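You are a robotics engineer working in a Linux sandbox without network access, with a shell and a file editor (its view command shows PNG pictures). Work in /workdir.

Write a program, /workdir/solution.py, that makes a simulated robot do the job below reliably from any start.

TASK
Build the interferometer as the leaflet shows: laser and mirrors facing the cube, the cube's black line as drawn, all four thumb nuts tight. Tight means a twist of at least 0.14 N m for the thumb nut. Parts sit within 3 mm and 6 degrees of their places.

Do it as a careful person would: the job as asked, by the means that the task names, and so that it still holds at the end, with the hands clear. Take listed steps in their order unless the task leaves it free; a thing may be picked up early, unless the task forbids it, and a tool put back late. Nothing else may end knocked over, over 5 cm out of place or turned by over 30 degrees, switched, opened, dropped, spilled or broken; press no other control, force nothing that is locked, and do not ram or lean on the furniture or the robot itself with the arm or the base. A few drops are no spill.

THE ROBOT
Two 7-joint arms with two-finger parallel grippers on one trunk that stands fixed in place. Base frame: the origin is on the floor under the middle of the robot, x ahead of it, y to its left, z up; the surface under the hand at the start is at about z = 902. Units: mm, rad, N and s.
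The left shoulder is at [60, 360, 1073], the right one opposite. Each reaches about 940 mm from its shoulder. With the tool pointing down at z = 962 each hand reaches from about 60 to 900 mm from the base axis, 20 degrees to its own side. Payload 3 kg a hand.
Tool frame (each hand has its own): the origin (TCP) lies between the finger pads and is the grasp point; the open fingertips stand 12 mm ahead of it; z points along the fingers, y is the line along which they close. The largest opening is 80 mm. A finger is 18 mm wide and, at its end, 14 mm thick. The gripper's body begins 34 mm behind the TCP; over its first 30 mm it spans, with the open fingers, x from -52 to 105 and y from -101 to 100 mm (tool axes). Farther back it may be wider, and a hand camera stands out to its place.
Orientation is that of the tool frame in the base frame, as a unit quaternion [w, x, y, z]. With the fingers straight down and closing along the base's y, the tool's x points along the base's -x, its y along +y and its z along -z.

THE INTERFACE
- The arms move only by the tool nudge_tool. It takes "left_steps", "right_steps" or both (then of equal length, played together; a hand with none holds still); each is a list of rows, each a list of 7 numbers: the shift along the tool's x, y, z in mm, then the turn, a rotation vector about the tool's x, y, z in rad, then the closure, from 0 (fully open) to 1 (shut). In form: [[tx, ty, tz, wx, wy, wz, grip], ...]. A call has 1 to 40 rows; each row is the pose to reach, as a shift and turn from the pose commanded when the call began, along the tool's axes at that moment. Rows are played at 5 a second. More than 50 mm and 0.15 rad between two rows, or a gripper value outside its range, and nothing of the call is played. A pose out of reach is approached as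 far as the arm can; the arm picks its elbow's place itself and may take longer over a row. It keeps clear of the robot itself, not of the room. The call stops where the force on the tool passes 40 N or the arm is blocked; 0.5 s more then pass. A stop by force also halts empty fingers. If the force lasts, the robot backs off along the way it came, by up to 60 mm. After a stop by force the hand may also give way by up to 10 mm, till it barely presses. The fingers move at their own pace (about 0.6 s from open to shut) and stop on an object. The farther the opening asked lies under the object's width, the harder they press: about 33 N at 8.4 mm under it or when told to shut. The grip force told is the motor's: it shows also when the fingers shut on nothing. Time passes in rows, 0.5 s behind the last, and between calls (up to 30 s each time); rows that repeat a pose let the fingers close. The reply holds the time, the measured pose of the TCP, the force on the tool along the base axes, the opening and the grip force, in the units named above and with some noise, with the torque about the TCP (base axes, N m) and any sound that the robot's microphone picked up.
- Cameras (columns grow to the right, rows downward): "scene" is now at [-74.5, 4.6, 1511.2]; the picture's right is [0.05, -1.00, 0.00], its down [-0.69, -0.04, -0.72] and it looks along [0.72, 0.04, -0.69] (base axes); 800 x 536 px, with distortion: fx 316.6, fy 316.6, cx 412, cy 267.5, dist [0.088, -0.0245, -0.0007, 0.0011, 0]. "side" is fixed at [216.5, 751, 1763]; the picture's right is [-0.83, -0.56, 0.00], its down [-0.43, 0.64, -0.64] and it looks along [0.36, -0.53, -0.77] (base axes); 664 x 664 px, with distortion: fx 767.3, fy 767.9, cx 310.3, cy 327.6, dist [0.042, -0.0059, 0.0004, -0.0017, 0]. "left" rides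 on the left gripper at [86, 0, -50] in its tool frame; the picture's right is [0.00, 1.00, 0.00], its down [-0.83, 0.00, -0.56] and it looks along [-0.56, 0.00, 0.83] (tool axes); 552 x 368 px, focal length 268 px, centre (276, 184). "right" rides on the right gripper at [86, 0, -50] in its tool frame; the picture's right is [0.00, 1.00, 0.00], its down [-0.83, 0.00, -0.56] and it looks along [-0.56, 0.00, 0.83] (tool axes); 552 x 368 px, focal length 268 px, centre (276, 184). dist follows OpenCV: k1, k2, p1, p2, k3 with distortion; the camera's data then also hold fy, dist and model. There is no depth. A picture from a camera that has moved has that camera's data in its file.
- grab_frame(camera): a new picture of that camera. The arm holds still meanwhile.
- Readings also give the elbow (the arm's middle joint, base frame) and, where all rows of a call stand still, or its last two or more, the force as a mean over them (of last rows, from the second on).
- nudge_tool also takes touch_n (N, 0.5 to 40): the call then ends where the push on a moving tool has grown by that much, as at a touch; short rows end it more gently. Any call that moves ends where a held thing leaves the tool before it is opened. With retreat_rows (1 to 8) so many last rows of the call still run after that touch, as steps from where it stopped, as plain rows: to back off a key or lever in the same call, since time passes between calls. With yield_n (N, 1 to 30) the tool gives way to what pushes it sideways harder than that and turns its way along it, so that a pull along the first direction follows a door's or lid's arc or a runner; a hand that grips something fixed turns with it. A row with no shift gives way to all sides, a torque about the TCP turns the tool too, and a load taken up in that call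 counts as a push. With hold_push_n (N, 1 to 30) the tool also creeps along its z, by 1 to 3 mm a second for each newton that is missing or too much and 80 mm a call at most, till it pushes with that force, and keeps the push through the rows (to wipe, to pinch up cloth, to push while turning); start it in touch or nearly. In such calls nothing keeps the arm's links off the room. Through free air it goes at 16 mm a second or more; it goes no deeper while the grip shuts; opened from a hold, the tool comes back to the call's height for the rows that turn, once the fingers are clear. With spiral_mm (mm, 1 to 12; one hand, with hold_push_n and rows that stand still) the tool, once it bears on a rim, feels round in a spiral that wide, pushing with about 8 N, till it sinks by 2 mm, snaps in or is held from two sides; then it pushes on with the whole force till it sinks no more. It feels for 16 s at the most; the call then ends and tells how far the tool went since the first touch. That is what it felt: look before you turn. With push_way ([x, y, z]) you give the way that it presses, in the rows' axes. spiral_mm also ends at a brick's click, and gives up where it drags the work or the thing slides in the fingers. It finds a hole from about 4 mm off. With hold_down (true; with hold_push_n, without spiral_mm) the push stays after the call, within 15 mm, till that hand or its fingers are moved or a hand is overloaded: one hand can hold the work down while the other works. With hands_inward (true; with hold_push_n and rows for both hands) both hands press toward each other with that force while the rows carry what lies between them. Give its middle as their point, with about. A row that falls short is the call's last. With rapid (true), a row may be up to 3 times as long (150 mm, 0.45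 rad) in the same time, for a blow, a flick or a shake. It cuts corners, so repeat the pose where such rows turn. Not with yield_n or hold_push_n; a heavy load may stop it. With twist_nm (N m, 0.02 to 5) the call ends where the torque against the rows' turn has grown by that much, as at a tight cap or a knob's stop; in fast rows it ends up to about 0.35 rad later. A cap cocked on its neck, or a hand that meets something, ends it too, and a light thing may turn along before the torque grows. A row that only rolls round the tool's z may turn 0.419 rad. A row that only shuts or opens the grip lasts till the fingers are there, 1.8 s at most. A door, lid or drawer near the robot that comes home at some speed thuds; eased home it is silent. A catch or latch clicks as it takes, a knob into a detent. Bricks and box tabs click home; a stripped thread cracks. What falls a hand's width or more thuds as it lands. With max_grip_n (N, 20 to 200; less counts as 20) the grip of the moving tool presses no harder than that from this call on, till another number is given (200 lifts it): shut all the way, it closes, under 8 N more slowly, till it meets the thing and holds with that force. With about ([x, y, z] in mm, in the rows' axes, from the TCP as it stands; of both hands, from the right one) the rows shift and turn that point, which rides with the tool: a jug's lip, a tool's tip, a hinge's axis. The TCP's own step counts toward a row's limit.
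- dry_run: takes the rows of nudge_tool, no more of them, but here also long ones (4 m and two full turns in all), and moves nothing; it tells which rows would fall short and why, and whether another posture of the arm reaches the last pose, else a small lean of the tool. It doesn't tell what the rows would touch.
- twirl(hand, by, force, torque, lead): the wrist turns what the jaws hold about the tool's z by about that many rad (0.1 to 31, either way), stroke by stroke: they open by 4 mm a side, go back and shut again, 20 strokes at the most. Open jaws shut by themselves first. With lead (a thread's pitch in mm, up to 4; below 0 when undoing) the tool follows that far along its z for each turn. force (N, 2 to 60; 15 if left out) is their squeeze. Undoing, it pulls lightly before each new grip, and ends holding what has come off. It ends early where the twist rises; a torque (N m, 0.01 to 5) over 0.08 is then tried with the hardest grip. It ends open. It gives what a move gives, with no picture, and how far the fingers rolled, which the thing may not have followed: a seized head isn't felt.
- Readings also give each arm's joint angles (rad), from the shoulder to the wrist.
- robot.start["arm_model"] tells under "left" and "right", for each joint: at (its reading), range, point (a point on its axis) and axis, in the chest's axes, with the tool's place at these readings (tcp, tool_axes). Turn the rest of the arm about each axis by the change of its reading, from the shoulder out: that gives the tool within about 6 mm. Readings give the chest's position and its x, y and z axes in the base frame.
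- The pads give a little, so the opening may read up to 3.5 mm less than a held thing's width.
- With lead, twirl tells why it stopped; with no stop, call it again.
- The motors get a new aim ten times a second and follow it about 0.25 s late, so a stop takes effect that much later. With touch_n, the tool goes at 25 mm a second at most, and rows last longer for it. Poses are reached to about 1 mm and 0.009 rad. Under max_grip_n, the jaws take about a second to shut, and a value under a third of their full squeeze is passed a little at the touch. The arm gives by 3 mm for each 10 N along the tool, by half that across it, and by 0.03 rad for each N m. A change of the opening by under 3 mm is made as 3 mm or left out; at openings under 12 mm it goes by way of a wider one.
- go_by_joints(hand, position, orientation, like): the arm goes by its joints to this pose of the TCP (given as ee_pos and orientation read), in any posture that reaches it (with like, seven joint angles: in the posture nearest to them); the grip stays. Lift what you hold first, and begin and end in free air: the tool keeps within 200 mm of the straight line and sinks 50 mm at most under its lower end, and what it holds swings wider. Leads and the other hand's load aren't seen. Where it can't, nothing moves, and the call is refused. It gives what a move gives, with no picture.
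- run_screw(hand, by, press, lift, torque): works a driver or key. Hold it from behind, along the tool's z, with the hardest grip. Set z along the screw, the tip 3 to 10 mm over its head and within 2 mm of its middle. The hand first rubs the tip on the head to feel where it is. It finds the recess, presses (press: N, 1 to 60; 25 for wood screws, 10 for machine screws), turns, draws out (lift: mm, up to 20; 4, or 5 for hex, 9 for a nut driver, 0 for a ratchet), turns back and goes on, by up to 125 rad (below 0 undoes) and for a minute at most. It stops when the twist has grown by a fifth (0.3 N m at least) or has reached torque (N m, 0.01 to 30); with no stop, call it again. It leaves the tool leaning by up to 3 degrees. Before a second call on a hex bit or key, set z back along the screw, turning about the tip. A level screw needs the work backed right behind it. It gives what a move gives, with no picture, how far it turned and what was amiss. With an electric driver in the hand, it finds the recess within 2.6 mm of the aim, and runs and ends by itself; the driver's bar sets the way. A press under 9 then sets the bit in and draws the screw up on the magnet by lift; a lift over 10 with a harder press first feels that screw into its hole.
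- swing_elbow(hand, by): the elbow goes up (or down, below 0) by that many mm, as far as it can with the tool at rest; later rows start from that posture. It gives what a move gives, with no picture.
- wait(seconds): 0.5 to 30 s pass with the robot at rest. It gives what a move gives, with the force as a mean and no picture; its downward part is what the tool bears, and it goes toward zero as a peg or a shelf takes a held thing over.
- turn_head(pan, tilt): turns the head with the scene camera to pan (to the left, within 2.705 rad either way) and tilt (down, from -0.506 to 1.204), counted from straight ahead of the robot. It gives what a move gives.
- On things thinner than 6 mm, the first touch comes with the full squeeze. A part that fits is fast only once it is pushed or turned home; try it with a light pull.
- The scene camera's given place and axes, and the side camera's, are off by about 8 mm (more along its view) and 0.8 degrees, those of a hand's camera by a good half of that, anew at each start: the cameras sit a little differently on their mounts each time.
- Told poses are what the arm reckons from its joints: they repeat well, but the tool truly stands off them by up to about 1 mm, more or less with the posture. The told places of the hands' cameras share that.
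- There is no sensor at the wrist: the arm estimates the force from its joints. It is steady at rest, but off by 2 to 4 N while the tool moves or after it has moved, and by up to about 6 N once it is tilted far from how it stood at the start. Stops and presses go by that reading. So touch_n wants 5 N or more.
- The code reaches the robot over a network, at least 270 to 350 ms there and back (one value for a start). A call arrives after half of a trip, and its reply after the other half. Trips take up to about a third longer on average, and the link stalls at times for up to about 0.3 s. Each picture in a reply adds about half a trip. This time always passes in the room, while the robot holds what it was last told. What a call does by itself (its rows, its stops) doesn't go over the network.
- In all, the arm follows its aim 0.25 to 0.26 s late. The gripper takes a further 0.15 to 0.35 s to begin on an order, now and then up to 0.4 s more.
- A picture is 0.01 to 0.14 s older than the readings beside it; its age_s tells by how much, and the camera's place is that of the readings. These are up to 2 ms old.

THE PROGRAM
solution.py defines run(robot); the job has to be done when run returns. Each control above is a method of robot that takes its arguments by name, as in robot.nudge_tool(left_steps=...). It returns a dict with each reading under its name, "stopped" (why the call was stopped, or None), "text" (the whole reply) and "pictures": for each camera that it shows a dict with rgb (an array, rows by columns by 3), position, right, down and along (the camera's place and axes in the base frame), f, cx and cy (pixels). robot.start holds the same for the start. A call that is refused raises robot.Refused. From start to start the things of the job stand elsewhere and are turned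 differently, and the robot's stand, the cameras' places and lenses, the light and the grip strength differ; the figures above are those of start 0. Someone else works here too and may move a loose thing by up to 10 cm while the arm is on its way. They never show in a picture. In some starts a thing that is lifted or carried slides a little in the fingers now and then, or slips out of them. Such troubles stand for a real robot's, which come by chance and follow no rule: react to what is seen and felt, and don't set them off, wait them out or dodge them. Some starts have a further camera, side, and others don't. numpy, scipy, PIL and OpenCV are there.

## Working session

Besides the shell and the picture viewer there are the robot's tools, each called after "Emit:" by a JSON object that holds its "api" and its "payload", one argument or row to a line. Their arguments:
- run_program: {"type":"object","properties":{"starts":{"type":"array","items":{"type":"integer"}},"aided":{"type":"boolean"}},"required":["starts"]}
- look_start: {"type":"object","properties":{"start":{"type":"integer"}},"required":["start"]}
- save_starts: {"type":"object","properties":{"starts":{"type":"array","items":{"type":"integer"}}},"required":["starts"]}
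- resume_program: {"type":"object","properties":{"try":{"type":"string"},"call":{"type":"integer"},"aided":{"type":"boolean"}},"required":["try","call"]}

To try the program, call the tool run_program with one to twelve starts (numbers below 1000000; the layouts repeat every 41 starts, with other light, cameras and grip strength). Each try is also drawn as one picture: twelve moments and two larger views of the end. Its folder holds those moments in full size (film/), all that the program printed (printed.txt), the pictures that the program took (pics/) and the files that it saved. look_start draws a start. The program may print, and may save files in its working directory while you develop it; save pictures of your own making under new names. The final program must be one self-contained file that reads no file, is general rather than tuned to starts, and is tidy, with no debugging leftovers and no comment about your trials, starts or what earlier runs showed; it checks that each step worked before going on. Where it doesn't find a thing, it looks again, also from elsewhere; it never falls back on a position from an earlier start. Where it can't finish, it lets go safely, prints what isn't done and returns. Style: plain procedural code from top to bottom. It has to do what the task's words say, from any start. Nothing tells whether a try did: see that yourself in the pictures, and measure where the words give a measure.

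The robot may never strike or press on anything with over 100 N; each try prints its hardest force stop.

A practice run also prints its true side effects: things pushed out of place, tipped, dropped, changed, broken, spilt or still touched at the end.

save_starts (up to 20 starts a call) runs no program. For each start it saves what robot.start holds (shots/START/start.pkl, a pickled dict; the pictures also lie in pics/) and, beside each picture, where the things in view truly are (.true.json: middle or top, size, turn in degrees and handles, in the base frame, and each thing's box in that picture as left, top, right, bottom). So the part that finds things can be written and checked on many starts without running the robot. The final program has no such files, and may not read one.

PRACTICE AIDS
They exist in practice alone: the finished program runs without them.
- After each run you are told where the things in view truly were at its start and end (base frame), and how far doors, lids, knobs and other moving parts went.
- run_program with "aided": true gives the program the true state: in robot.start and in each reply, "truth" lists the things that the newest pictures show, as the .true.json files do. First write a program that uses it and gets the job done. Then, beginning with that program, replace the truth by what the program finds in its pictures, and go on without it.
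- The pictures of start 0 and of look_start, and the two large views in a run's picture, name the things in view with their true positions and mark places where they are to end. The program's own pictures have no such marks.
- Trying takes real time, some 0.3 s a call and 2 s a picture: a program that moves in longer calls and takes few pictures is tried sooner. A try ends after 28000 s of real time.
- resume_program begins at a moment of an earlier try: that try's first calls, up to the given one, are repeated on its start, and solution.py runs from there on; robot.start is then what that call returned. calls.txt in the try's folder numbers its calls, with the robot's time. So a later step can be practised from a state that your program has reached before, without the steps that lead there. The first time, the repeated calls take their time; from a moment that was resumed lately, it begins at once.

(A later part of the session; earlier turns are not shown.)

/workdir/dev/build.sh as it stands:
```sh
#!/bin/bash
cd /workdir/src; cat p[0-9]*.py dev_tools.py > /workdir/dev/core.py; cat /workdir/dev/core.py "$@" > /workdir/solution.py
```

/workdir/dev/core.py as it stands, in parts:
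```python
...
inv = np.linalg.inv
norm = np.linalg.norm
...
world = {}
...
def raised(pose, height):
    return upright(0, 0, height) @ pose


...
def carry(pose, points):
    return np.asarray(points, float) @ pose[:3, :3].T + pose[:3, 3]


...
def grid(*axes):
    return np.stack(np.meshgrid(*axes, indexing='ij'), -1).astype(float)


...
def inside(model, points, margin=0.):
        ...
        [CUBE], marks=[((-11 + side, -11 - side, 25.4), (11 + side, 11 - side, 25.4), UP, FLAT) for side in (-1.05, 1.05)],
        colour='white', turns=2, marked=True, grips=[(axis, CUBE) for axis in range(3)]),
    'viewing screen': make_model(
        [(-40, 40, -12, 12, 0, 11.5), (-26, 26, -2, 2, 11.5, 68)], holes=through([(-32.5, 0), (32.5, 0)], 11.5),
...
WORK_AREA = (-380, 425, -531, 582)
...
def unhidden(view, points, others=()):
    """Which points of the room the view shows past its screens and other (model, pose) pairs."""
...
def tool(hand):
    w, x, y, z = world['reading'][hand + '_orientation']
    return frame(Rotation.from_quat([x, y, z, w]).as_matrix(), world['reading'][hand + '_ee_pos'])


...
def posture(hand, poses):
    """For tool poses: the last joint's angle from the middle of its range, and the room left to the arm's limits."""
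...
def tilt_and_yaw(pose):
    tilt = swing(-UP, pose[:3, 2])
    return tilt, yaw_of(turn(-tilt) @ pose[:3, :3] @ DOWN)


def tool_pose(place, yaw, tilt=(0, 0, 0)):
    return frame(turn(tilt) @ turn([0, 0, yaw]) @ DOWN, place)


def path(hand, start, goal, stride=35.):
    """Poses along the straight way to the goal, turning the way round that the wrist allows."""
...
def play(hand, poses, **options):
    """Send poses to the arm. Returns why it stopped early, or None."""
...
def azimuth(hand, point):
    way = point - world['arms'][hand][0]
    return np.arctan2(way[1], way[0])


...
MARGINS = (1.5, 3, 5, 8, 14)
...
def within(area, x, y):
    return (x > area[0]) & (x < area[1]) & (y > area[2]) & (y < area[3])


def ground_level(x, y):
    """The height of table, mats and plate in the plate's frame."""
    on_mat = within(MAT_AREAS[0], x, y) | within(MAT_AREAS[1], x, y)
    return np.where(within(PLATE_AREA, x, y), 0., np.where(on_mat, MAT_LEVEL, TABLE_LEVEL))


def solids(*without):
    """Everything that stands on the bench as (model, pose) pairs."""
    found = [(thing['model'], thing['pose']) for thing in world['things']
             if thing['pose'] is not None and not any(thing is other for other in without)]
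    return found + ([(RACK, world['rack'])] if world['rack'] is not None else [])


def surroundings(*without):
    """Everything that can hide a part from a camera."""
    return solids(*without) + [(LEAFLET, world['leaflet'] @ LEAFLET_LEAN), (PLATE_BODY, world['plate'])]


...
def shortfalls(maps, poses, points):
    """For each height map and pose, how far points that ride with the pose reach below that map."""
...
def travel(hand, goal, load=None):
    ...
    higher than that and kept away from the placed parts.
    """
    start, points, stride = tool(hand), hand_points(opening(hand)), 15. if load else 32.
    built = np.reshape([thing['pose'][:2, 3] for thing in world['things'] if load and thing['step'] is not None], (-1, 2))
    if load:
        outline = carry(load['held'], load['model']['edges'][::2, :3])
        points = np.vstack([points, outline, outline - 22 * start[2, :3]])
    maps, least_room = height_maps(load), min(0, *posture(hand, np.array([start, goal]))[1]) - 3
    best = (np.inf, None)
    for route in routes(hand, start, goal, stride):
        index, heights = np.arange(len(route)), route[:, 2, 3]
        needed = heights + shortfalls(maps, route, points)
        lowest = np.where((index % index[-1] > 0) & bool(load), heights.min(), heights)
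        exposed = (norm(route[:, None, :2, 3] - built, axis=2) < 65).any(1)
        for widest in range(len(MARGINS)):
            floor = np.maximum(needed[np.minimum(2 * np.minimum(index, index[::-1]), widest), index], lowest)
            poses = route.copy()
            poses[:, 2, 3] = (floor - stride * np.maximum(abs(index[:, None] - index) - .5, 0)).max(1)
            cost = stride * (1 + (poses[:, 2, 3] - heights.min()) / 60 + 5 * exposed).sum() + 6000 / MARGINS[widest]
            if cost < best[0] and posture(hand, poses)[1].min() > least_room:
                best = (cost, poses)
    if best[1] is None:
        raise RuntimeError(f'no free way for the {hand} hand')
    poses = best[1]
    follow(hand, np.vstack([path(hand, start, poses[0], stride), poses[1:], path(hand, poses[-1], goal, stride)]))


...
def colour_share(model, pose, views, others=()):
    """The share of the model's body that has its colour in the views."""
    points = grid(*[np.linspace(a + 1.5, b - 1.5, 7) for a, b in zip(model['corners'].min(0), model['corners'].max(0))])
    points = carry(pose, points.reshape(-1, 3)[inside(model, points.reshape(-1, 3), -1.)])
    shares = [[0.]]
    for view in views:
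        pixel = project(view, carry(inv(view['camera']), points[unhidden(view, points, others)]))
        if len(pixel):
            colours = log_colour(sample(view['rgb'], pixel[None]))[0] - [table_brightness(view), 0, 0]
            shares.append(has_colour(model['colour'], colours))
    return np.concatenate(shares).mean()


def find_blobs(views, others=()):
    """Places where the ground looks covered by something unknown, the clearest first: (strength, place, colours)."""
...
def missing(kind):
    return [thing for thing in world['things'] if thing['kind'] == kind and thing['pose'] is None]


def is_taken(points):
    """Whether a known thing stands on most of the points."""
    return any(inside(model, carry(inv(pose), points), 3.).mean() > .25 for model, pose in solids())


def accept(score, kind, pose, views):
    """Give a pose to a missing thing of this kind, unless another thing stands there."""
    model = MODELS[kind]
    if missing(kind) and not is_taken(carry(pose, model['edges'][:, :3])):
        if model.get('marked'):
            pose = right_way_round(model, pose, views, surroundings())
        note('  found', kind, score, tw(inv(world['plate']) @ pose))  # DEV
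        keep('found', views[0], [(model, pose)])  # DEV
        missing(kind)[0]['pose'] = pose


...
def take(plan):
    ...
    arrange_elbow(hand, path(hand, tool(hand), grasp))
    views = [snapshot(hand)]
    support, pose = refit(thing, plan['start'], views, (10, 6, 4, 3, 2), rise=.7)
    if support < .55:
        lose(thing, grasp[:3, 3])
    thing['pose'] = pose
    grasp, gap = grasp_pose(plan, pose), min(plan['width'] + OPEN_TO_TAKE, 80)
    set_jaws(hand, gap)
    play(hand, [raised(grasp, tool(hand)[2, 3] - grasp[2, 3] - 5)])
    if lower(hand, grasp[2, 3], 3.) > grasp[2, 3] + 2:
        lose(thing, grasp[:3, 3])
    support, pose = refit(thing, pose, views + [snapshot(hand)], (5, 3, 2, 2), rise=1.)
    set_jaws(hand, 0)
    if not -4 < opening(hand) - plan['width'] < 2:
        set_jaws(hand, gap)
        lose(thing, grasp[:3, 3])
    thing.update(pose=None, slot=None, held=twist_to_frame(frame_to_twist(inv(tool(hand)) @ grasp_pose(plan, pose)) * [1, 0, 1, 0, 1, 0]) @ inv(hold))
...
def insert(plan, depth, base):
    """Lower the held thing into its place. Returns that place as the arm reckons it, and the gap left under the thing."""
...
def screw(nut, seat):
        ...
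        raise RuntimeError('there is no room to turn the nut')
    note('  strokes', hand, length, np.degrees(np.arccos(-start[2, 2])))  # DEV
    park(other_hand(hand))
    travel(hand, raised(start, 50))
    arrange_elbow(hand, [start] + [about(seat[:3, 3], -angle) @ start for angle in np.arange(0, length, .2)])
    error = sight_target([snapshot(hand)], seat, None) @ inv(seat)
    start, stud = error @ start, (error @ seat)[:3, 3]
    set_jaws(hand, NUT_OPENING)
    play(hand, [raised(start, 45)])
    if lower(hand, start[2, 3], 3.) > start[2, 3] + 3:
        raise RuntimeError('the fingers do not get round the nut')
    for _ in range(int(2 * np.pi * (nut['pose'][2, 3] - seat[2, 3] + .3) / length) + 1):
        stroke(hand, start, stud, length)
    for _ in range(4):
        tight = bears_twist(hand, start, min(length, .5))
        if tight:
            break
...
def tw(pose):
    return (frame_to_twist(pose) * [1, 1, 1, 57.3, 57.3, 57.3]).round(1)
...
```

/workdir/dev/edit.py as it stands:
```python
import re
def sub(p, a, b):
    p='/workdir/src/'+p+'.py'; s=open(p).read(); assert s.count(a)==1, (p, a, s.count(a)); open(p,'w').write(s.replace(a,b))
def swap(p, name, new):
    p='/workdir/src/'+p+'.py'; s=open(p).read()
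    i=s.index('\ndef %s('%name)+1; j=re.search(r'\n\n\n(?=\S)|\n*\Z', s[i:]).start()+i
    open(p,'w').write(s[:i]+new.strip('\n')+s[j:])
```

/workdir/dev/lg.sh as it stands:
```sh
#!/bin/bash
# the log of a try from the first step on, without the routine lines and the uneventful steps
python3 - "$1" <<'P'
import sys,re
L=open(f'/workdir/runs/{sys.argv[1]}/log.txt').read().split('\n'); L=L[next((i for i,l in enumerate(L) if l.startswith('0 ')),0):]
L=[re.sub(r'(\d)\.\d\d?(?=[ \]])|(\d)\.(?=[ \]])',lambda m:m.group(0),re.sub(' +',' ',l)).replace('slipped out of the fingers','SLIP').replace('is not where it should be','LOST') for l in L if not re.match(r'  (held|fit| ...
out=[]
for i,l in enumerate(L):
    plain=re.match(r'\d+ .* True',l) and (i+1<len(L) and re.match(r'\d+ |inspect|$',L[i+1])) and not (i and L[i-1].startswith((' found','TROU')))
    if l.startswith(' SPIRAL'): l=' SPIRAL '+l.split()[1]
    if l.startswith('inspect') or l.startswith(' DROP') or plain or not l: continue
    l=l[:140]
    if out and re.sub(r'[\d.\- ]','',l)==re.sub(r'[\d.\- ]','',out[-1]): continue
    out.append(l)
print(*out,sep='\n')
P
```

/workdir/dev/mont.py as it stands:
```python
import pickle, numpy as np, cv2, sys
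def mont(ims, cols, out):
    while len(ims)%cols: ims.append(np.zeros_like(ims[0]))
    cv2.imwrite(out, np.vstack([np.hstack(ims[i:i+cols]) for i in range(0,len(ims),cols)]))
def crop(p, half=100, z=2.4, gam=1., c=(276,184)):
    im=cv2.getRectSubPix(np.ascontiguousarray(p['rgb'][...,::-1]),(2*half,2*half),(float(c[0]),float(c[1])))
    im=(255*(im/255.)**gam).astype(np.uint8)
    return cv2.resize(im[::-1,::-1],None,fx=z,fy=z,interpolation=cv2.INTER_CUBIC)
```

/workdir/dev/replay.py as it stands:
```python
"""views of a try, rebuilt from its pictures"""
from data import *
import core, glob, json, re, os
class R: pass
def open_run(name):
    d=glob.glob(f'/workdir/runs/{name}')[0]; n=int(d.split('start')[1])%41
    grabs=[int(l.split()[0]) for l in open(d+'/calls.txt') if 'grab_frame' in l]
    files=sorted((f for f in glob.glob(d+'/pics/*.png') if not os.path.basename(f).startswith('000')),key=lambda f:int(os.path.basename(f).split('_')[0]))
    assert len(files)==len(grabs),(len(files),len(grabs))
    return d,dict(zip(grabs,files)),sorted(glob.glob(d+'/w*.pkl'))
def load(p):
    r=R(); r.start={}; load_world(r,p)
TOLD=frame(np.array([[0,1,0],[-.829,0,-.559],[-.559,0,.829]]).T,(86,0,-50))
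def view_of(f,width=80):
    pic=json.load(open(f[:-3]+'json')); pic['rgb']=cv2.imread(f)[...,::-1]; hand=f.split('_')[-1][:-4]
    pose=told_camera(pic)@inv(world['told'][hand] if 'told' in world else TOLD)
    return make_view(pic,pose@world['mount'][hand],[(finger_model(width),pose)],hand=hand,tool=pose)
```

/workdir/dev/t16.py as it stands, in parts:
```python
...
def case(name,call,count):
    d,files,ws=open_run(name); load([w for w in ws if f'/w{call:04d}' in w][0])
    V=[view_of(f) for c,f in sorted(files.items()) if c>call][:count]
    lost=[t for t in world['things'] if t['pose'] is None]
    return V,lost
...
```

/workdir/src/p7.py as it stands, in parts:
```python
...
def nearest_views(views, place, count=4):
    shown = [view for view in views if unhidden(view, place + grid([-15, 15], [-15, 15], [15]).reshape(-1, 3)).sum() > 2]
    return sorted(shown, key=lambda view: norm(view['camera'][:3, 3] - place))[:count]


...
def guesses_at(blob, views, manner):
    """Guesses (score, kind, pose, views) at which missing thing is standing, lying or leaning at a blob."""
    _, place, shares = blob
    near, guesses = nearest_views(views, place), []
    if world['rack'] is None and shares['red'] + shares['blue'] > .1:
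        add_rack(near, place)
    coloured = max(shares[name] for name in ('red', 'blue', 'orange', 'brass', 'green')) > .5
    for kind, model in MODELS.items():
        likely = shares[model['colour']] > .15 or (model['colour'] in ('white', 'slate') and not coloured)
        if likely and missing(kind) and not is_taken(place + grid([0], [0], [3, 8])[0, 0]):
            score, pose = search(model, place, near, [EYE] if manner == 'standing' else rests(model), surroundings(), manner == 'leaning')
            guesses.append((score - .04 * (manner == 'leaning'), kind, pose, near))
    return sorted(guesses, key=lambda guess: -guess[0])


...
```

View /workdir/start0/pics/000_side.png

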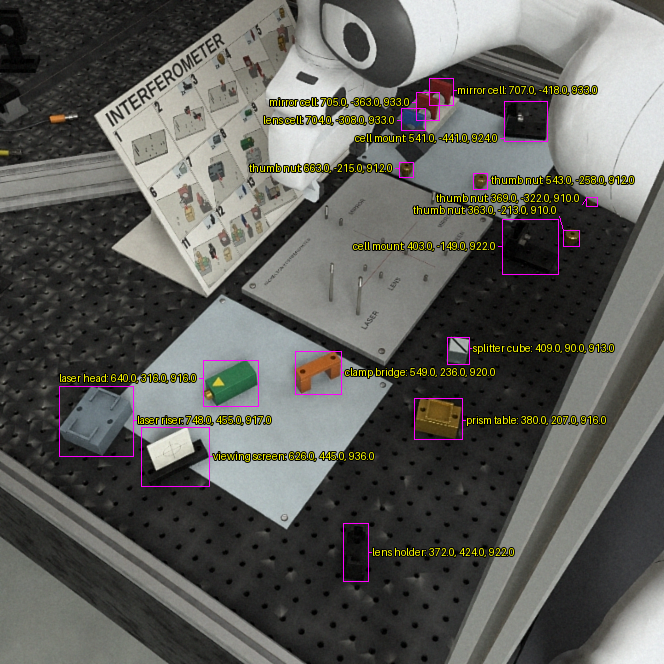

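```bash
cd /workdir/dev; cat > /tmp/e1.py <<'E'
from edit import *
swap('p5','routes','''
def routes(hand, start, goal, stride, keep_tilt):
    """Ways to the goal as poses: the straight one, and bent ones that draw the hand in or out at either end."""
    for pulls in itertools.product((0, 50, 120, 220, -70), repeat=2):
        stops = [start, goal]
        for end, pull in zip((start, goal), pulls):
            way, (tilt, yaw) = azimuth(hand, end[:3, 3]), tilt_and_yaw(end)
            stop = tool_pose(end[:3, 3] - [pull * np.cos(way), pull * np.sin(way), 0], yaw, keep_tilt * tilt)
            stops[-1:-1] = [stop] * bool(pull or not keep_tilt)
        yield np.vstack([[start]] + [path(hand, a, b, stride) for a, b in zip(stops, stops[1:])])
''')
sub('p5','''    best = (np.inf, None)
    for route in routes(hand, start, goal, stride):
        index, heights = np.arange(len(route)), route[:, 2, 3]
        needed = heights + shortfalls(maps, route, points)
        lowest = np.where((index % index[-1] > 0) & bool(load), heights.min(), heights)
        exposed = (norm(route[:, None, :2, 3] - built, axis=2) < 65).any(1)
        for widest in range(len(MARGINS)):
            floor = np.maximum(needed[np.minimum(2 * np.minimum(index, index[::-1]), widest), index], lowest)
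            poses = route.copy()
            poses[:, 2, 3] = (floor - stride * np.maximum(abs(index[:, None] - index) - .5, 0)).max(1)
            cost = stride * (1 + (poses[:, 2, 3] - heights.min()) / 60 + 5 * exposed).sum() + 6000 / MARGINS[widest]
            if cost < best[0] and posture(hand, poses)[1].min() > least_room:
                best = (cost, poses)
    if best[1] is None:
        raise RuntimeError(f'no free way for the {hand} hand')
    poses = best[1]
''','''    for keep_tilt in (True, False):
        options = []
        for route in routes(hand, start, goal, stride, keep_tilt):
            index, heights = np.arange(len(route)), route[:, 2, 3]
            needed = heights + shortfalls(maps, route, points)
            lowest = np.where((index % index[-1] > 0) & bool(load), heights.min(), heights)
            exposed = (norm(route[:, None, :2, 3] - built, axis=2) < 65).any(1)
            for widest in range(len(MARGINS)):
                floor = np.maximum(needed[np.minimum(2 * np.minimum(index, index[::-1]), widest), index], lowest)
                poses = route.copy()
                poses[:, 2, 3] = (floor - stride * np.maximum(abs(index[:, None] - index) - .5, 0)).max(1)
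                cost = stride * (1 + (poses[:, 2, 3] - heights.min()) / 60 + 5 * exposed).sum() + 6000 / MARGINS[widest]
                options += [(cost, poses)] * bool(posture(hand, poses)[1].min() > least_room)
        if options:
            break
    else:
        raise RuntimeError(f'no free way for the {hand} hand')
    poses = min(options, key=lambda option: option[0])[1]
''')
sub('p8','''    play(hand, [raised(grasp, tool(hand)[2, 3] - grasp[2, 3] - 5)])''','''    play(hand, path(hand, tool(hand), raised(grasp, tool(hand)[2, 3] - grasp[2, 3] - 5)))''')
sub('p8','''    play(hand, [raised(start, 45)])''','''    play(hand, path(hand, tool(hand), raised(start, 45)))''')
E
python3 /tmp/e1.py; grep -n "centre_of_mass\|centre of mass" ../src/*.py | cut -c1-170; cat t10.py data.py; ./lg.sh 022_start6 | head -70
```

```text
../src/p1.py:156:def centre_of_mass(model):
../src/p1.py:157:    if 'centre of mass' not in model:
../src/p1.py:159:        model['centre of mass'] = cells[inside(model, cells)].mean(0)
../src/p1.py:160:    return model['centre of mass']
../src/p6.py:35:                    lever = norm(np.cross(across, model.get('meets', centre_of_mass(model)) - centre))
../src/p6.py:43:    corners, centre = carry(pose, model['corners']), carry(pose, centre_of_mass(model))
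../src/p6.py:85:    corners = (model['corners'] - centre_of_mass(model)) @ rest.T
../src/p7.py:134:        hull, centre, downs = ConvexHull(model['corners']), centre_of_mass(model), [-UP]
from data import *
import time
for s in map(int,sys.argv[1:]):
    V,sc=cached(s); t0=time.time(); sup=fit_leaflet(V); T=true_things(s)
    world['things']=[dict(kind=k,model=MODELS[k],pose=None) for k,*_ in STEPS]
    identify(V); t1=time.time()
    out=[]
    for t in world['things']:
        if t['pose'] is None: out.append('MISSING '+t['kind']); continue
        X=t['pose']; m=t['model']
        e=min((norm((X-Y)[:3,3]),abs(np.degrees(wrap(yaw_of(X)-yaw_of(Y),2*np.pi/m['turns'])))) for k,Y,_ in T if k==t['kind'])
        if e[0]>2.5 or (e[1]>3 and m['turns']<9) or X[2,2]<.99: out.append('%s e%.1f %.1f up%.2f'%(t['kind'],*e,X[2,2]))
    print(s,round(t1-t0),round(sup,2),out,flush=True)
import sys; sys.path.insert(0,'/workdir/dev')
from core import *
import pickle, glob
from mont import mont
from truth import truth
np.set_printoptions(precision=2,suppress=True,linewidth=170)
def load(s,verbose=False):
    d=pickle.load(open(sorted(glob.glob(f'/workdir/runs/00[89]_start{s}/data.pkl'))[-1],'rb'))
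    world.update(plate=d['guess'],mount=d['mount'],things=[],rack=None)
    V=[]
    for v in d['views']:
        V.append(make_view(dict(rgb=cv2.imdecode(v['png'],1),f=268.,cx=276,cy=184),v['tool']@world['mount'][v['hand']],[(finger_model(80),v['tool'])],hand=v['hand'],tool=v['tool'],tag=v['tag']))
    for h in HANDS:
        m0=world['mount'][h]; cal=[v for v in V if v['hand']==h and v['tag']=='cal']
        if h=='left': world['plate']=guess_plate(cal,world['plate'],48)[1]
        sup=fit_plate(h,cal)
        if verbose: print(s,h,'support %.2f'%sup,frame_to_twist(world['plate'])*[1,1,1,1e3,1e3,1e3],frame_to_twist(inv(m0)@world['mount'][h])*[1,1,1,1e3,1e3,1e3])
    for v in V:
        v['camera']=v['tool']@world['mount'][v['hand']]
    return V,d
STARTS=[1,2,5,7,9,13,14,20,28]

def cached(s):
    import os
    f=f'/tmp/cache{s}.pkl'
    if not os.path.exists(f):
        V,d=load(s); pickle.dump((V,d['scene'],world['plate'],world['mount']),open(f,'wb'))
    V,sc,pl,m=pickle.load(open(f,'rb')); world.update(plate=pl,mount=m,things=[],rack=None)
    for v in V: v['screens']=v['screens'][:1]
    world['leaflet']=pl@BEHIND_PLATE
    return V,sc
def true_things(s):
    out=[]
    for t in truth(s):
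        X=upright(*t['centre'][:2],t['centre'][2]-MODELS[t['name']]['middle'][2],np.radians(t['yaw']))
        if t['name']=='laser head': X=X@upright(-4,0,0)
        out.append((t['name'],X,t['tilt']))
    return out
def overlay(v,items,z=1,gam=.6):
    im=cv2.resize((255*(v['rgb'][...,::-1]/255.)**gam).astype(np.uint8),None,fx=z,fy=z,interpolation=cv2.INTER_CUBIC)
    for m,X in items:
        rows=visible_edges(m,X,v)
        for q in (project(v,carry(inv(v['camera'])@X,rows[:,:3]))+.5)*z-.5: im[int(round(q[1])),int(round(q[0]))]=(0,255,0)
    return im
0 cell mount right True 0.79 48.0 [-28.75 0. 36.4 ] tilts [0. 0.] 
TROUBLE (0,): the cell mount SLIP 61 [-79.7 464.7 323.6] [ 45.6 -191.3 95.3]
 found cell mount 0.73 [ 29.3 -179.4 -6.4 11. -4.5 137.2]
0 cell mount right True 0.91 48.0 [-28.75 0. 30.5 ] tilts [9. 0.] 
 SPIRAL 23.88
1 cell mount right True 1.37 48.0 [-22.62 0. 22.65] tilts [16. 15.] 
TROUBLE (1,): the cell mount SLIP 109 [-79.8 464.7 323.7] [-130.8 -140.1 46.2]
 found cell mount 0.76 [-135.3 -164.4 -12.2 -0.7 -1.8 -31.5]
1 cell mount right True 0.72 48.0 [-28.75 0. 22.75] tilts [2. 0.] 
2 thumb nut right True 0.6 22 [-3. 0. 18.] tilts [2. 0.] 
TROUBLE (2,): the thumb nut SLIP 153 [-79.7 464.7 323.6] [ -17.2 -283.8 31.6]
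 found thumb nut 0.88 [ -14.6 -281.9 -10.9 0.7 -0.7 -5.4]
2 thumb nut right True 0.59 22 [-3. 0. 18.] tilts [1. 0.] 
TROUBLE (3,): the thumb nut SLIP 197 [-79.7 464.7 323.6] [-142.2 -307.7 32.5]
 found thumb nut 0.82 [-139.6 -305.5 -13.2 0.3 -1.9 -0.1]
3 thumb nut left True 0.58 22 [-3. 0. 18.] tilts [2. 0.] 
TROUBLE (3,): the thumb nut SLIP 220 [-187.8 -109.8 30.1] [ -80. -390. 322.9]
 found thumb nut 0.81 [-221. -110.4 -13.6 -0.7 -1.1 3.6]
3 thumb nut left True 0.57 22 [-3. 0. 18.] tilts [1. 0.] 
4 mirror cell right True 0.4 9.0 [ 0. 0. 43.] tilts [1. 0.] 
TROUBLE (4,): the mirror cell SLIP 269 [-79.8 464. 323.2] [ 94.7 -126.6 68.1]
 found mirror cell 0.77 [ 94.4 -126.9 -2. -0.6 -0.2 -35.6]
4 mirror cell right True 0.38 9.0 [ 0. 0. 43.] tilts [1. 0.] 
 SPIRAL 21.68
stops so far: 1, the hardest at 40 N
stopped in row 2 (right hand): it sank and bears again, or is held from two sides; the commanded pose is now the measured one [-2.55 1.05 24
6 prism table left True 2.2 33.0 [ 0. -26.83 18.86] tilts [38. 38.] 
TROUBLE (6,): no free way for the left hand 342 [-49.8 398.1 32.1] [ -81.2 -390.3 322.6]
TROUBLE (6,): row 1 steps farther than a row can; nothing moved 346 [-49.5 397.6 32.3] [ -81.3 -390.4 322.6]
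6 prism table left True 2.49 33.0 [ 0. -26.83 18.38] tilts [37. 38.] 
9 laser head left True 1.41 28.0 [-20.39 0. 22.97] tilts [7. 7.] 
TROUBLE (9,): the laser head SLIP 452 [ 0.3 167.6 80. ] [ -81.3 -390.6 322.5]
 at target 0.92 [147. -73.9 26. 0.6 0.3 179.9]
10 clamp bridge left True 0.52 62 [-0. 0. 27.4] tilts [0. 0.] 
TROUBLE (10,): the clamp bridge SLIP 475 [ 73.4 225.7 76.8] [ -81.3 -390.5 322.5]
 found clamp bridge 0.96 [ 73.5 227.5 -9.8 0.1 0.1 85.6]
10 clamp bridge left True 0.32 62 [ 0. 0. 27.4] tilts [0. 0.] 
11 thumb nut right True 0.61 22 [-3. 0. 18.] tilts [2. 0.] 
TROUBLE (11,): the thumb nut SLIP 527 [-78.3 463.8 324.5] [ 2.4 -319.1 31.2]
 found thumb nut 0.91 [ 4.9 -318.5 -11. 0.6 -1. 4.8]
11 thumb nut right True 0.58 22 [-3. 0. 18.] tilts [1. 0.] 
TROUBLE (12,): the thumb nut SLIP 571 [-78.2 463.8 324.5] [-168.5 -129.3 29.4]
 found thumb nut 0.83 [-171.9 -122.7 -13.2 -0.1 -1.2 2.3]
12 thumb nut left True 0.59 22 [-3. 0. 18.] tilts [1. 0.] 
13 lens holder left True 0.82 48 [ 0.39 0. 39.14] tilts [7. 8.] 
TROUBLE (13,): the lens holder SLIP 616 [-114.8 426.7 53.2] [ -80.5 -389.7 323.9]
 found lens holder 0.87 [-116.5 461.9 -10.1 -0.1 0.1 8.3]
13 lens holder left True 1.22 48 [ 0.39 0. 39.14] tilts [8. 8.] 
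TROUBLE (13,): the lens holder SLIP 639 [-90.1 122.3 76.9] [ -80.4 -389.8 323.8]
 found lens holder 0.85 [-102.8 123.6 -2.4 -19.2 -20.4 85.1]
13 lens holder left False 0.9 24 [ 0. -8.48 17.32] tilts [ 3. 23.] 
14 lens cell right True 0.44 9.0 [ 0. 0. 43.] tilts [1. 0.] 
TROUBLE (14,): the lens cell SLIP 714 [-79.2 464.8 323.1] [ 116.9 -216.2 76.5]
TROUBLE (14,): no lens cell can be taken 761 [-79.9 464. 323.1] [ 157.7 -427.8 208.9]
FAILED 14Traceback (most recent call last):
  File "/tmp/e1.py", line 1, in <module>
    from edit import *
ModuleNotFoundError: No module named 'edit'
```

```bash
cd /workdir/dev; PYTHONPATH=. python3 /tmp/e1.py; grep -n -B14 -A8 "SPIRAL 21.68" ../runs/022_start6/log.txt | cut -c1-260; grep -n -B8 -A3 "SPIRAL 23.88" ../runs/022_start6/log.txt | cut -c1-260; grep -h "SPIRAL" ../runs/02[012]*/log.txt | cut -c1-200
```

```text
107-TROUBLE (4,): the mirror cell slipped out of the fingers 269 [-79.8 464.  323.2] [  94.7 -126.6   68.1]
108-  review None 0.94 313.0
109-  review red 0.86 270.0
110-  review blue 0.73 317.0
111-  ways [-13.  -6.  -6.  62.]
112-  found mirror cell 0.77 [  94.4 -126.9   -2.    -0.6   -0.2  -35.6]
113-4 mirror cell right True 0.38 9.0 [ 0.  0. 43.] tilts [1. 0.]  
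114-  fit 58 0.99 100.0 [ 0.   2.3 -0.6  1.   0.1 -0.1]
115-  fit 59 0.93 192.0 [-0.1  1.8 -0.9  1.3  0.   0. ]
116-  held 8.6 0.76 74.0 [ 0.  -0.1 -0.  -0.  -0.1  0.2]
117-  held 8.6 0.74 82.0 [ 0.2 -0.   0.   0.   0.3  0.2]
118-  held 8.6 0.7 82.0 [ 0.   0.1 -0.1 -0.2  0.1  0.1]
119-  target 61 0.99 625.0 [-0.36  0.42 -0.72] [ 0.6 -0.4  0.   0.1  0.1 -0.1]
120-   lower stopped in row 8 (right hand): the force on the tool changed by as much as was asked; the commanded pose now lies on the row's line, as far along as the tool got 24.68 [-1.5, 1.8, 2.4]
121:  SPIRAL 21.68 stopped in row 2 (right hand): it sank and bears again, or is held from two sides; the commanded pose is now the measured one 7]
122-stops so far: 1, the hardest at 40 N
123-stopped in row 2 (right hand): it sank and bears again, or is held from two sides; the commanded pose is now the measured one [-2.55  1.05 24.16] [-1.1  3.1 -2.5  0.8 -0.1  0. ]
124-  gap -2.52 [-1.7, -0.1, 1.8]
125-  fit 62 0.89 76.0 [-1.1 -1.5 -0.3 -1.9  0.1  0.1]
126-5 mirror cell right True 0.43 9.0 [ 0.  0. 43.] tilts [1. 0.]  
127-  fit 63 0.91 86.0 [-1.2 -0.5  0.4 -0.8  1.1 -0.6]
128-  fit 64 0.81 166.0 [-0.3 -0.3  0.1  0.1  0.2  0.4]
129-  held 8.6 0.94 60.0 [ 0.2 -0.  -0.  -0.1  0.1 -0. ]
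30-0 cell mount right True 0.91 48.0 [-28.75   0.    30.5 ] tilts [9. 0.]  
31-  fit 18 0.78 361.0 [-0.  -0.2  0.7 -0.   0.4 -0. ]
32-  fit 19 0.77 703.0 [ 0.1  0.   0.5  0.  -0.1  0.1]
33-  held 47.8 0.72 316.0 [-0.2 -0.1 -0.1 -0.1  0.4  0. ]
34-  held 47.8 0.74 316.0 [ 0.1  0.  -0.   0.  -0.3 -0. ]
35-  held 47.8 0.68 316.0 [ 0.2  0.1 -0.3 -0.  -0.3 -0.1]
36-  target 21 0.81 457.0 [-0.3   0.53 -0.39] [ 0. -0.  0. -0. -0.  0.]
37-   lower stopped in row 8 (right hand): the force on the tool changed by as much as was asked; the commanded pose now lies on the row's line, as far along as the tool got 26.88 [-0.9, 1.3, 0.4]
38:  SPIRAL 23.88 None 7] [ 0.   0.8 24. ] [-0.3 -0.5 -0.6 -0.   1.   0.3]
39-  gap -0.12 [-1.2, 3.6, 1.2]
40-  fit 22 0.78 340.0 [ 0.6 -0.7 -0.8 -0.1 -0.5 -0.2]
41-1 cell mount right True 1.37 48.0 [-22.62   0.    22.65] tilts [16. 15.]  
  SPIRAL 14.23 stopped in row 2 (right hand): it sank and bears again, or is held from two sides; the commanded pose is now the measured one 8]
  SPIRAL 24.6 stopped in row 2 (right hand): it sank and bears again, or is held from two sides; the commanded pose is now the measured one 49]
  SPIRAL 23.66 stopped in row 2 (right hand): it sank and bears again, or is held from two sides; the commanded pose is now the measured one 49]
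  SPIRAL 6.41 stopped in row 2 (left hand): it sank and bears again, or is held from two sides; the commanded pose is now the measured one 49]
  SPIRAL 14.77 stopped in row 2 (left hand): it sank and bears again, or is held from two sides; the commanded pose is now the measured one 49]
  SPIRAL 25.23 stopped in row 2 (right hand): it sank and bears again, or is held from two sides; the commanded pose is now the measured one 78]
  SPIRAL 6.49 stopped in row 2 (left hand): it sank and bears again, or is held from two sides; the commanded pose is now the measured one 78]
  SPIRAL 23.81 stopped in row 2 (right hand): it sank and bears again, or is held from two sides; the commanded pose is now the measured one 8]
  SPIRAL 15.22 stopped in row 2 (right hand): it sank and bears again, or is held from two sides; the commanded pose is now the measured one 8]
  SPIRAL 14.95 stopped in row 2 (left hand): it sank and bears again, or is held from two sides; the commanded pose is now the measured one 38]
  SPIRAL 23.88 None 7] [ 0.   0.8 24. ] [-0.3 -0.5 -0.6 -0.   1.   0.3]
  SPIRAL 21.68 stopped in row 2 (right hand): it sank and bears again, or is held from two sides; the commanded pose is now the measured one 7]
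  SPIRAL 22.06 stopped in row 2 (right hand): it sank and bears again, or is held from two sides; the commanded pose is now the measured one 63]
```

```bash
cd /workdir/dev; cat > /tmp/e2.py <<'E'
from edit import *
swap('p1','centre_of_mass','''
def filling(model):
    """Points spread evenly through a model's body."""
    if 'filling' not in model:
        cells = grid(*np.linspace(model['corners'].min(0), model['corners'].max(0), 25).T).reshape(-1, 3)
        model['filling'] = cells[inside(model, cells)]
    return model['filling']


def centre_of_mass(model):
    return filling(model).mean(0)
''')
sub('p2',"""        colour='white', turns=2,
        grips=[(1, (-26""","""        colour='white', coloured_above=12, turns=2,
        grips=[(1, (-26""")
sub('p7',"""    points = grid(*[np.linspace(a + 1.5, b - 1.5, 7) for a, b in zip(model['corners'].min(0), model['corners'].max(0))])
    points = carry(pose, points.reshape(-1, 3)[inside(model, points.reshape(-1, 3), -1.)])
""","""    points = grid(*np.linspace(model['corners'].min(0) + 1.5, model['corners'].max(0) - 1.5, 7).T).reshape(-1, 3)
    points = carry(pose, points[inside(model, points, -1.) & (points[:, 2] > model.get('coloured_above', 0))])
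""")
swap('p7','is_taken','''
def is_taken(points, margin):
    """Whether a known thing stands on a good part of the points."""
    return any(inside(model, carry(inv(pose), points), margin).mean() > .15 for model, pose in solids())


def is_possible(model, pose):
    """Whether a part at this pose is on the bench, and neither in the ground nor in another thing."""
    x, y, z = carry(inv(world['plate']) @ pose, filling(model)[::7]).T
    on_bench = within(np.add(WORK_AREA, [-30, 30, -30, 30]), x, y).all() and -5 < (z - ground_level(x, y)).min() < 70
    return on_bench and not is_taken(carry(pose, filling(model)[::7]), 0.)
''')
sub('p7',"""    if missing(kind) and not is_taken(carry(pose, model['edges'][:, :3])):""","""    if missing(kind) and is_possible(model, pose):""")
sub('p7',"""def accept(score, kind, pose, views):
    \"\"\"Give a pose to a missing thing of this kind, unless another thing stands there.\"\"\"""","""def accept(score, kind, pose, views):
    \"\"\"Give a pose to a missing thing of this kind, if it can be there.\"\"\"""")
E
PYTHONPATH=. python3 /tmp/e2.py; ls ../runs/022_start6/w* | tr '\n' ' '; ./lg.sh 022_start8 | head -60
```

```text
../runs/022_start6/w0048_0.pkl ../runs/022_start6/w0064_0.pkl ../runs/022_start6/w0098_1.pkl ../runs/022_start6/w0112_1.pkl ../runs/022_start6/w0142_2.pkl ../runs/022_start6/w0156_2.pkl ../runs/022_start6/w0186_3.pkl ../runs/022_start6/w0200_3.pkl ../runs/022_start6/w0223_3.pkl ../runs/022_start6/w0256_4.pkl ../runs/022_start6/w0272_4.pkl ../runs/022_start6/w0306_5.pkl ../runs/022_start6/w0331_6.pkl ../runs/022_start6/w0356_6.pkl ../runs/022_start6/w0388_7.pkl ../runs/022_start6/w0411_8.pkl ../runs/022_start6/w0434_9.pkl ../runs/022_start6/w0455_9.pkl ../runs/022_start6/w0464_10.pkl ../runs/022_start6/w0478_10.pkl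 ../runs/022_start6/w0515_11.pkl ../runs/022_start6/w0530_11.pkl ../runs/022_start6/w0560_12.pkl ../runs/022_start6/w0574_12.pkl ../runs/022_start6/w0606_13.pkl ../runs/022_start6/w0619_13.pkl ../runs/022_start6/w0642_13.pkl ../runs/022_start6/w0666_13.pkl ../runs/022_start6/w0703_14.pkl ../runs/022_start6/w0717_14.pkl ../runs/022_start6/w0761_14.pkl ../runs/022_start6/w0803_14.pkl ../runs/022_start6/w0845_15.pkl 1 cell mount right True 0.72 48.0 [-28.75 0. 30.5 ] tilts [0. 0.] 
TROUBLE (1,): the cell mount SLIP 82 [-130.2 464. 320.4] [ 11.3 -136.9 89.2]
 at target 0.09 [-103.8 -73.2 19.2 -0.5 -0.1 179.7]
 found cell mount 0.79 [ 33.7 -133.9 -1.1 0.1 -0.4 -141.5]
1 cell mount right True 0.7 48.0 [-28.75 0. 30.5 ] tilts [0. 0.] 
2 thumb nut right True 0.74 22 [-3. 0. 18.] tilts [2. 0.] 
TROUBLE (2,): the thumb nut SLIP 124 [-130.2 464.1 320. ] [ -8.1 -63. 96.1]
 at target 0.17 [-127.8 -73.2 12.8 -0.4 0.2 -90. ]
2 thumb nut right True 0.75 22 [-3. 0. 18.] tilts [2. 0.] 
TROUBLE (2,): the thumb nut SLIP 181 [-129.6 464.2 320.8] [ 1.7 -39.8 65.7]
 at target 0.16 [-127.6 -73.2 13.6 -0.7 0.2 -90. ]
 found thumb nut 0.81 [ 3.9 -37.7 -0.4 0.2 0.1 -5.6]
2 thumb nut right True 0.76 22 [-3. 0. 18.] tilts [1. 0.] 
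TROUBLE (2,): the thumb nut SLIP 243 [-130.1 464. 320.2] [-158.5 -488.7 29.3]
 found thumb nut 0.86 [ 53.9 -25.4 -0.3 0.6 -1.5 -2.6]
2 thumb nut right True 0.76 22 [-3. 0. 18.] tilts [1. 0.] 
TROUBLE (2,): the thumb nut SLIP 285 [-131.1 464.3 321.8] [ 39.2 -205.2 31.9]
 found thumb nut 0.91 [ 40.9 -201.4 -10.5 0.4 -1.2 4.2]
2 thumb nut right True 0.82 22 [-3. 0. 18.] tilts [1. 0.] 
4 mirror cell right True 0.4 9.0 [ 0. 0. 43.] tilts [0. 0.] 
TROUBLE (4,): the mirror cell SLIP 354 [-131.1 464.3 321.8] [76.5 0. 89.3]
 at target 0.77 [ -0.1 -147.9 19.2 0. -0.2 -91. ]
5 mirror cell right True 0.43 9.0 [ 0. 0. 43.] tilts [0. 0.] 
TROUBLE (5,): the mirror cell SLIP 377 [-131.1 464.3 321.8] [ -8.9 -218.7 61.5]
 found mirror cell 0.86 [ -10.6 -217.4 -11.3 -0.5 -0.7 -92.7]
5 mirror cell right True 0.45 9.0 [ 0. -7.9 43. ] tilts [1. 0.] 
 SPIRAL 22.06
stopped in row 2 (right hand): it sank and bears again, or is held from two sides; the commanded pose is now the measured one [-1.5 0.26 24.
6 prism table left True 2.19 33.0 [ 0. 26.83 18.38] tilts [38. 37.] 
TROUBLE (6,): the prism table SLIP 439 [-70.2 31.6 62.2] [-129.5 -389.7 319.9]
 found prism table 0.87 [-32.4 32.7 -0.7 -0.1 0.6 99. ]
6 prism table left True 2.27 33.0 [ 0. 26.83 18.38] tilts [37. 37.] 
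7 splitter cube right True 0.55 25.4 [-0. 0. 26.4] tilts [1. 0.] 
TROUBLE (7,): the splitter cube SLIP 492 [-129.8 463.6 320.1] [-99.8 89.7 51.3]
 found splitter cube 0.88 [-132.4 108.8 1.2 71.5 67.8 -71.3]
7 splitter cube left False 2.06 25.4 [ 3. 0. 12.7] tilts [0. 0.] 
TROUBLE (7,): the splitter cube SLIP 514 [-200. 299.7 49.3] [-130.3 -389.2 321.2]
 found splitter cube 0.95 [-200.4 288.5 0.4 -85.6 -24.3 24.9]
7 splitter cube left False 2.0 25.4 [ 0. -5.04 14.2 ] tilts [28. 60.] -0.22 
TROUBLE (7,): no free way for the left hand 534 [-207.3 300.5 30.2] [-130.1 -389.2 321.1]
7 splitter cube left False 2.08 25.4 [ 0. -3. 12.7] tilts [1. 0.] 
TROUBLE (7,): no free way for the left hand 567 [-215.5 301.6 29.9] [-130.2 -389.1 321.2]
7 splitter cube left False 2.07 25.4 [ 0. -7.95 14.2 ] tilts [30. 60.] -0.22 
TROUBLE (7,): no free way for the left hand 584 [-216.1 302. 32.6] [-130.1 -389.1 321.2]
7 splitter cube left False 2.07 25.4 [ 0. -7.95 14.2 ] tilts [29. 60.] -0.22 
TROUBLE (7,): no free way for the left hand 601 [-215.2 300. 32.7] [-130.1 -389.2 321.2]
7 splitter cube left False 2.08 25.4 [ 0. -7.95 14.2 ] tilts [29. 60.] -0.22 
TROUBLE (7,): no free way for the left hand 618 [-215. 302.1 32.9] [-130.1 -389.2 321.1]
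7 splitter cube left False 2.09 25.4 [ 0. -3. 12.7] tilts [0. 0.] 
7 splitter cube right False 1.83 25.4 [ 0. 4.74 15.08] tilts [51. 38.] 0.22 
TROUBLE (7,): the splitter cube SLIP 657 [-129.8 463.9 320. ] [-104.7 -232.8 31.2]
 found splitter cube 0.84 [-107.3 -239.4 -10.2 0.2 -0.1 -142.5]
7 splitter cube right True 0.43 25.4 [ 0. 0. 21.05] tilts [0. 0.] 
8 laser riser left False 2.18 72.0 [ 0. -2.12 17.8 ] tilts [45. 45.] 0.4
TROUBLE (8,): the laser riser LOST 701 [291.2 358.6 33.1] [-129.6 -390.6 318.1]
 found laser riser 0.93 [291.4 355.6 -12.7 -0.3 -0.2 11.1]
8 laser riser left False 2.2 72.0 [ 0. -2.12 20.62] tilts [45. 45.] 0.4
TROUBLE (8,): the laser riser LOST 715 [291.5 358.1 24.6] [-129.7 -390.6 318.1]
 found laser riser 0.93 [292.3 355.6 -12.7 -0.4 -0.2 13.1]
8 laser riser left False 2.17 72.0 [ 0. 2.12 20.62] tilts [45. 45.] 0.4
```

```bash
mkdir -p /tmp/w; cd /tmp/w; /workdir/dev/build.sh; cat > /tmp/t17.py <<'E'
import sys; sys.path.insert(0,'/workdir/dev')
from t16 import *
V,lost=case('022_start8',127,6); t=lost[0]; m=t['model']; place=t['last place']
print([u['kind'] for u in lost], carry(inv(world['plate']),place))
for k in (3,6):
  B=find_blobs(V[:k],surroundings())
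  for h,p,sh in sorted(B,key=lambda b: norm(b[1]-place)/150-b[0])[:14]:
    print(k,round(h,2),carry(inv(world['plate']),p).round(),round(sh[m['colour']],2))
mont([v['rgb'][...,::-1] for v in V],3,'/workdir/v/a.png')
E
python3 /tmp/t17.py; sed -n '/TROUBLE (2,): the thumb nut slipped out of the fingers 124/,+22p' /workdir/runs/022_start8/log.txt | cut -c1-150
```

```text
['thumb nut'] [ -8.08 -63.06   0.03]
3 1.84 [ 61. -27.  -0.] 1.0
3 1.69 [-215.  150.  -12.] 0.0
3 0.5 [-116. -180.  -10.] 0.0
3 0.34 [-110.   99.  -12.] 0.0
3 0.44 [169.  84. -12.] 0.0
3 0.68 [-47. 282. -10.] 0.0
3 0.33 [ -92. -435.  -12.] 0.0
6 1.69 [-215.  150.  -12.] 0.0
6 0.56 [ 118. -159.  -12.] 0.0
6 0.3 [-110.   99.  -12.] 0.0
6 0.51 [ -5. 243. -10.] 0.0
6 0.68 [-47. 282. -10.] 0.0
6 0.54 [ -92. -432.  -12.] 0.0
6 0.4 [ -56. -432.  -12.] 0.0
6 0.42 [ 124. -432.  -12.] 0.0
6 0.43 [ 175. -435.  -12.] 0.0
TROUBLE (2,): the thumb nut slipped out of the fingers 124 [-130.2  464.1  320. ] [ -8.1 -63.   96.1]
  at target 0.17 [-127.8  -73.2   12.8   -0.4    0.2  -90. ]
  at target 0.16 [-128.2  -73.8   12.2   -0.9    0.3  -90.1]
2 thumb nut right True 0.75 22 [-3.  0. 18.] tilts [2. 0.]  
  fit 31 0.81 120.0 [-0.5  0.7 -0.1 -0.8 -1.5 -4.4]
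  fit 32 0.7 246.0 [ 0.4  0.2  0.   0.7 -1.2 -4.4]
  held 21.0 0.58 99.0 [-0.1  0.3  0.  -0.1 -0.2 -0. ]
  DROP thumb nut 16
TROUBLE (2,): the thumb nut slipped out of the fingers 181 [-129.6  464.2  320.8] [  1.7 -39.8  65.7]
  at target 0.16 [-127.6  -73.2   13.6   -0.7    0.2  -90. ]
  found thumb nut 0.81 [  3.9 -37.7  -0.4   0.2   0.1  -5.6]
  review brass 0.82 324.0
  review brass 0.81 432.0
2 thumb nut right True 0.76 22 [-3.  0. 18.] tilts [1. 0.]  
  fit 35 0.8 119.0 [-0.2 -0.4 -0.3  0.1 -1.6  3.7]
  fit 36 0.72 245.0 [ 0.3  0.   0.3 -0.3 -1.2  5.3]
  held 20.7 0.57 95.0 [-0.   0.2  0.1  0.   0.2 -0. ]
  DROP thumb nut 7
TROUBLE (2,): the thumb nut slipped out of the fingers 243 [-130.1  464.   320.2] [-158.5 -488.7   29.3]
  review brass 0.84 324.0
  review brass 0.84 431.0
  found thumb nut 0.86 [ 53.9 -25.4  -0.3   0.6  -1.5  -2.6]
  found thumb nut 0.82 [-158.6 -485.6  -12.2   -0.3   -0.9   -3. ]
```

View /workdir/v/a.png

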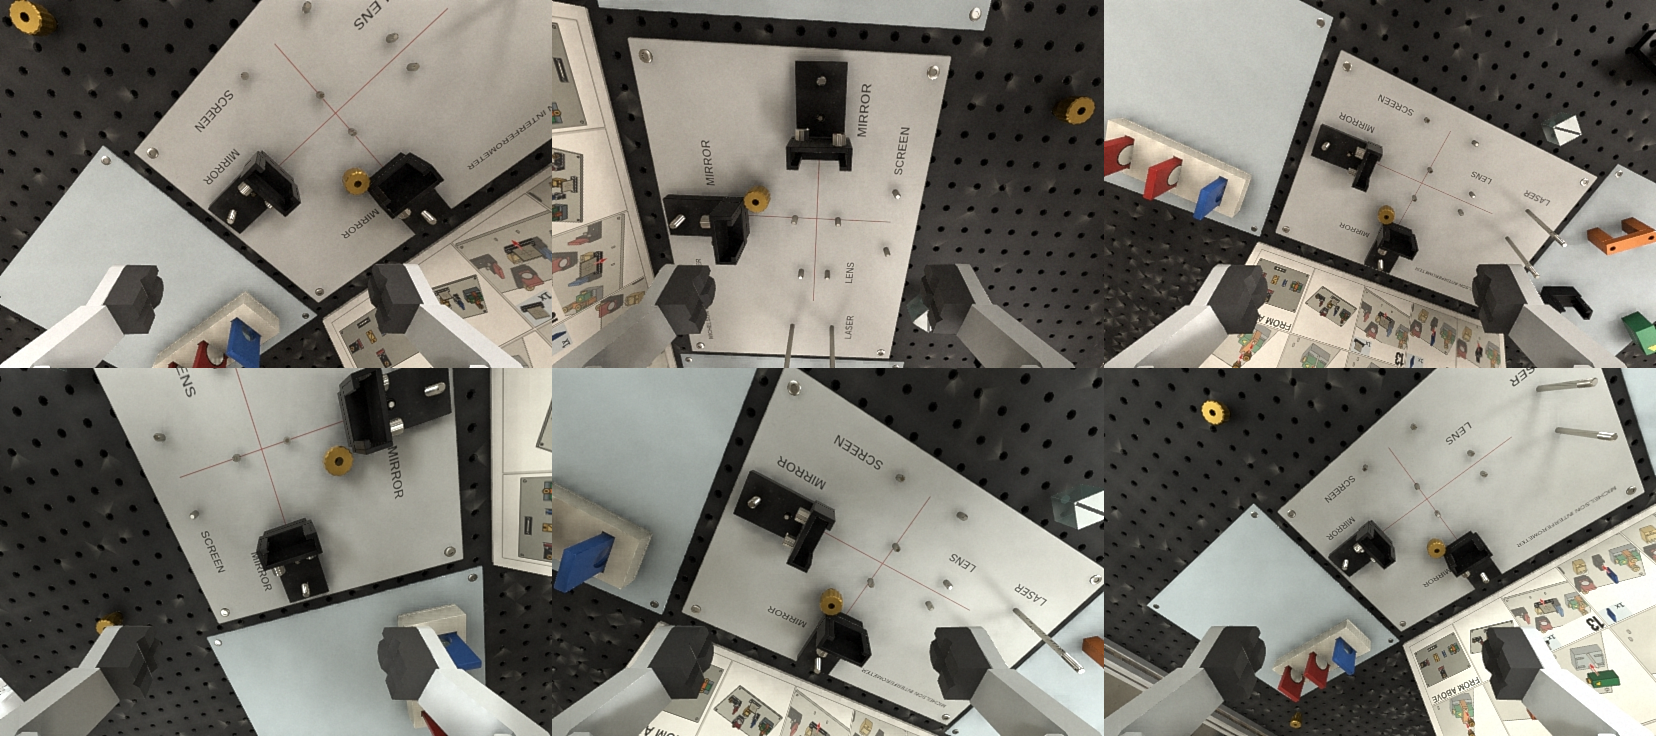

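```bash
cd /tmp/w; sed -i 's/not is_taken(place + grid(\[0\], \[0\], \[3, 8\])\[0, 0\])/not is_taken(place + grid([0], [0], [3, 8])[0, 0], 3.)/' /workdir/src/p7.py; /workdir/dev/build.sh; cat > /tmp/t17.py <<'E'
import sys; sys.path.insert(0,'/workdir/dev')
from t16 import *
V,lost=case('022_start8',127,3); t=lost[0]; m=t['model']; place=t['last place']
B=find_blobs(V,surroundings())
b=sorted(B,key=lambda b: norm(b[1]-place)/150-b[0])[0]
print(b, is_taken(b[1] + grid([0], [0], [3, 8])[0, 0], 3.), len(nearest_views(V,b[1])))
for g in guesses_at(b,V,'lying'): print(g[0],g[1],g[2] is not None and tw(inv(world['plate'])@g[2]))
for v in V: print(unhidden(v, b[1] + grid([-15, 15], [-15, 15], [15]).reshape(-1, 3)))
E
python3 /tmp/t17.py
```

```text
(np.float64(1.8351267322398375), array([695.43, -64.34, 912.83]), {'red': np.float64(0.0), 'orange': np.float64(0.0), 'brass': np.float64(1.0), 'green': np.float64(0.0), 'blue': np.float64(0.0), 'black': np.float64(0.0), 'slate': np.float64(0.0), 'white': np.float64(0.0)}) False 3
0.8286140026540674 thumb nut [ 54.6 -26.8   1.   -0.1  -1.8   6.7]
[ True  True  True  True]
[ True  True  True  True]
[ True  True  True  True]
```

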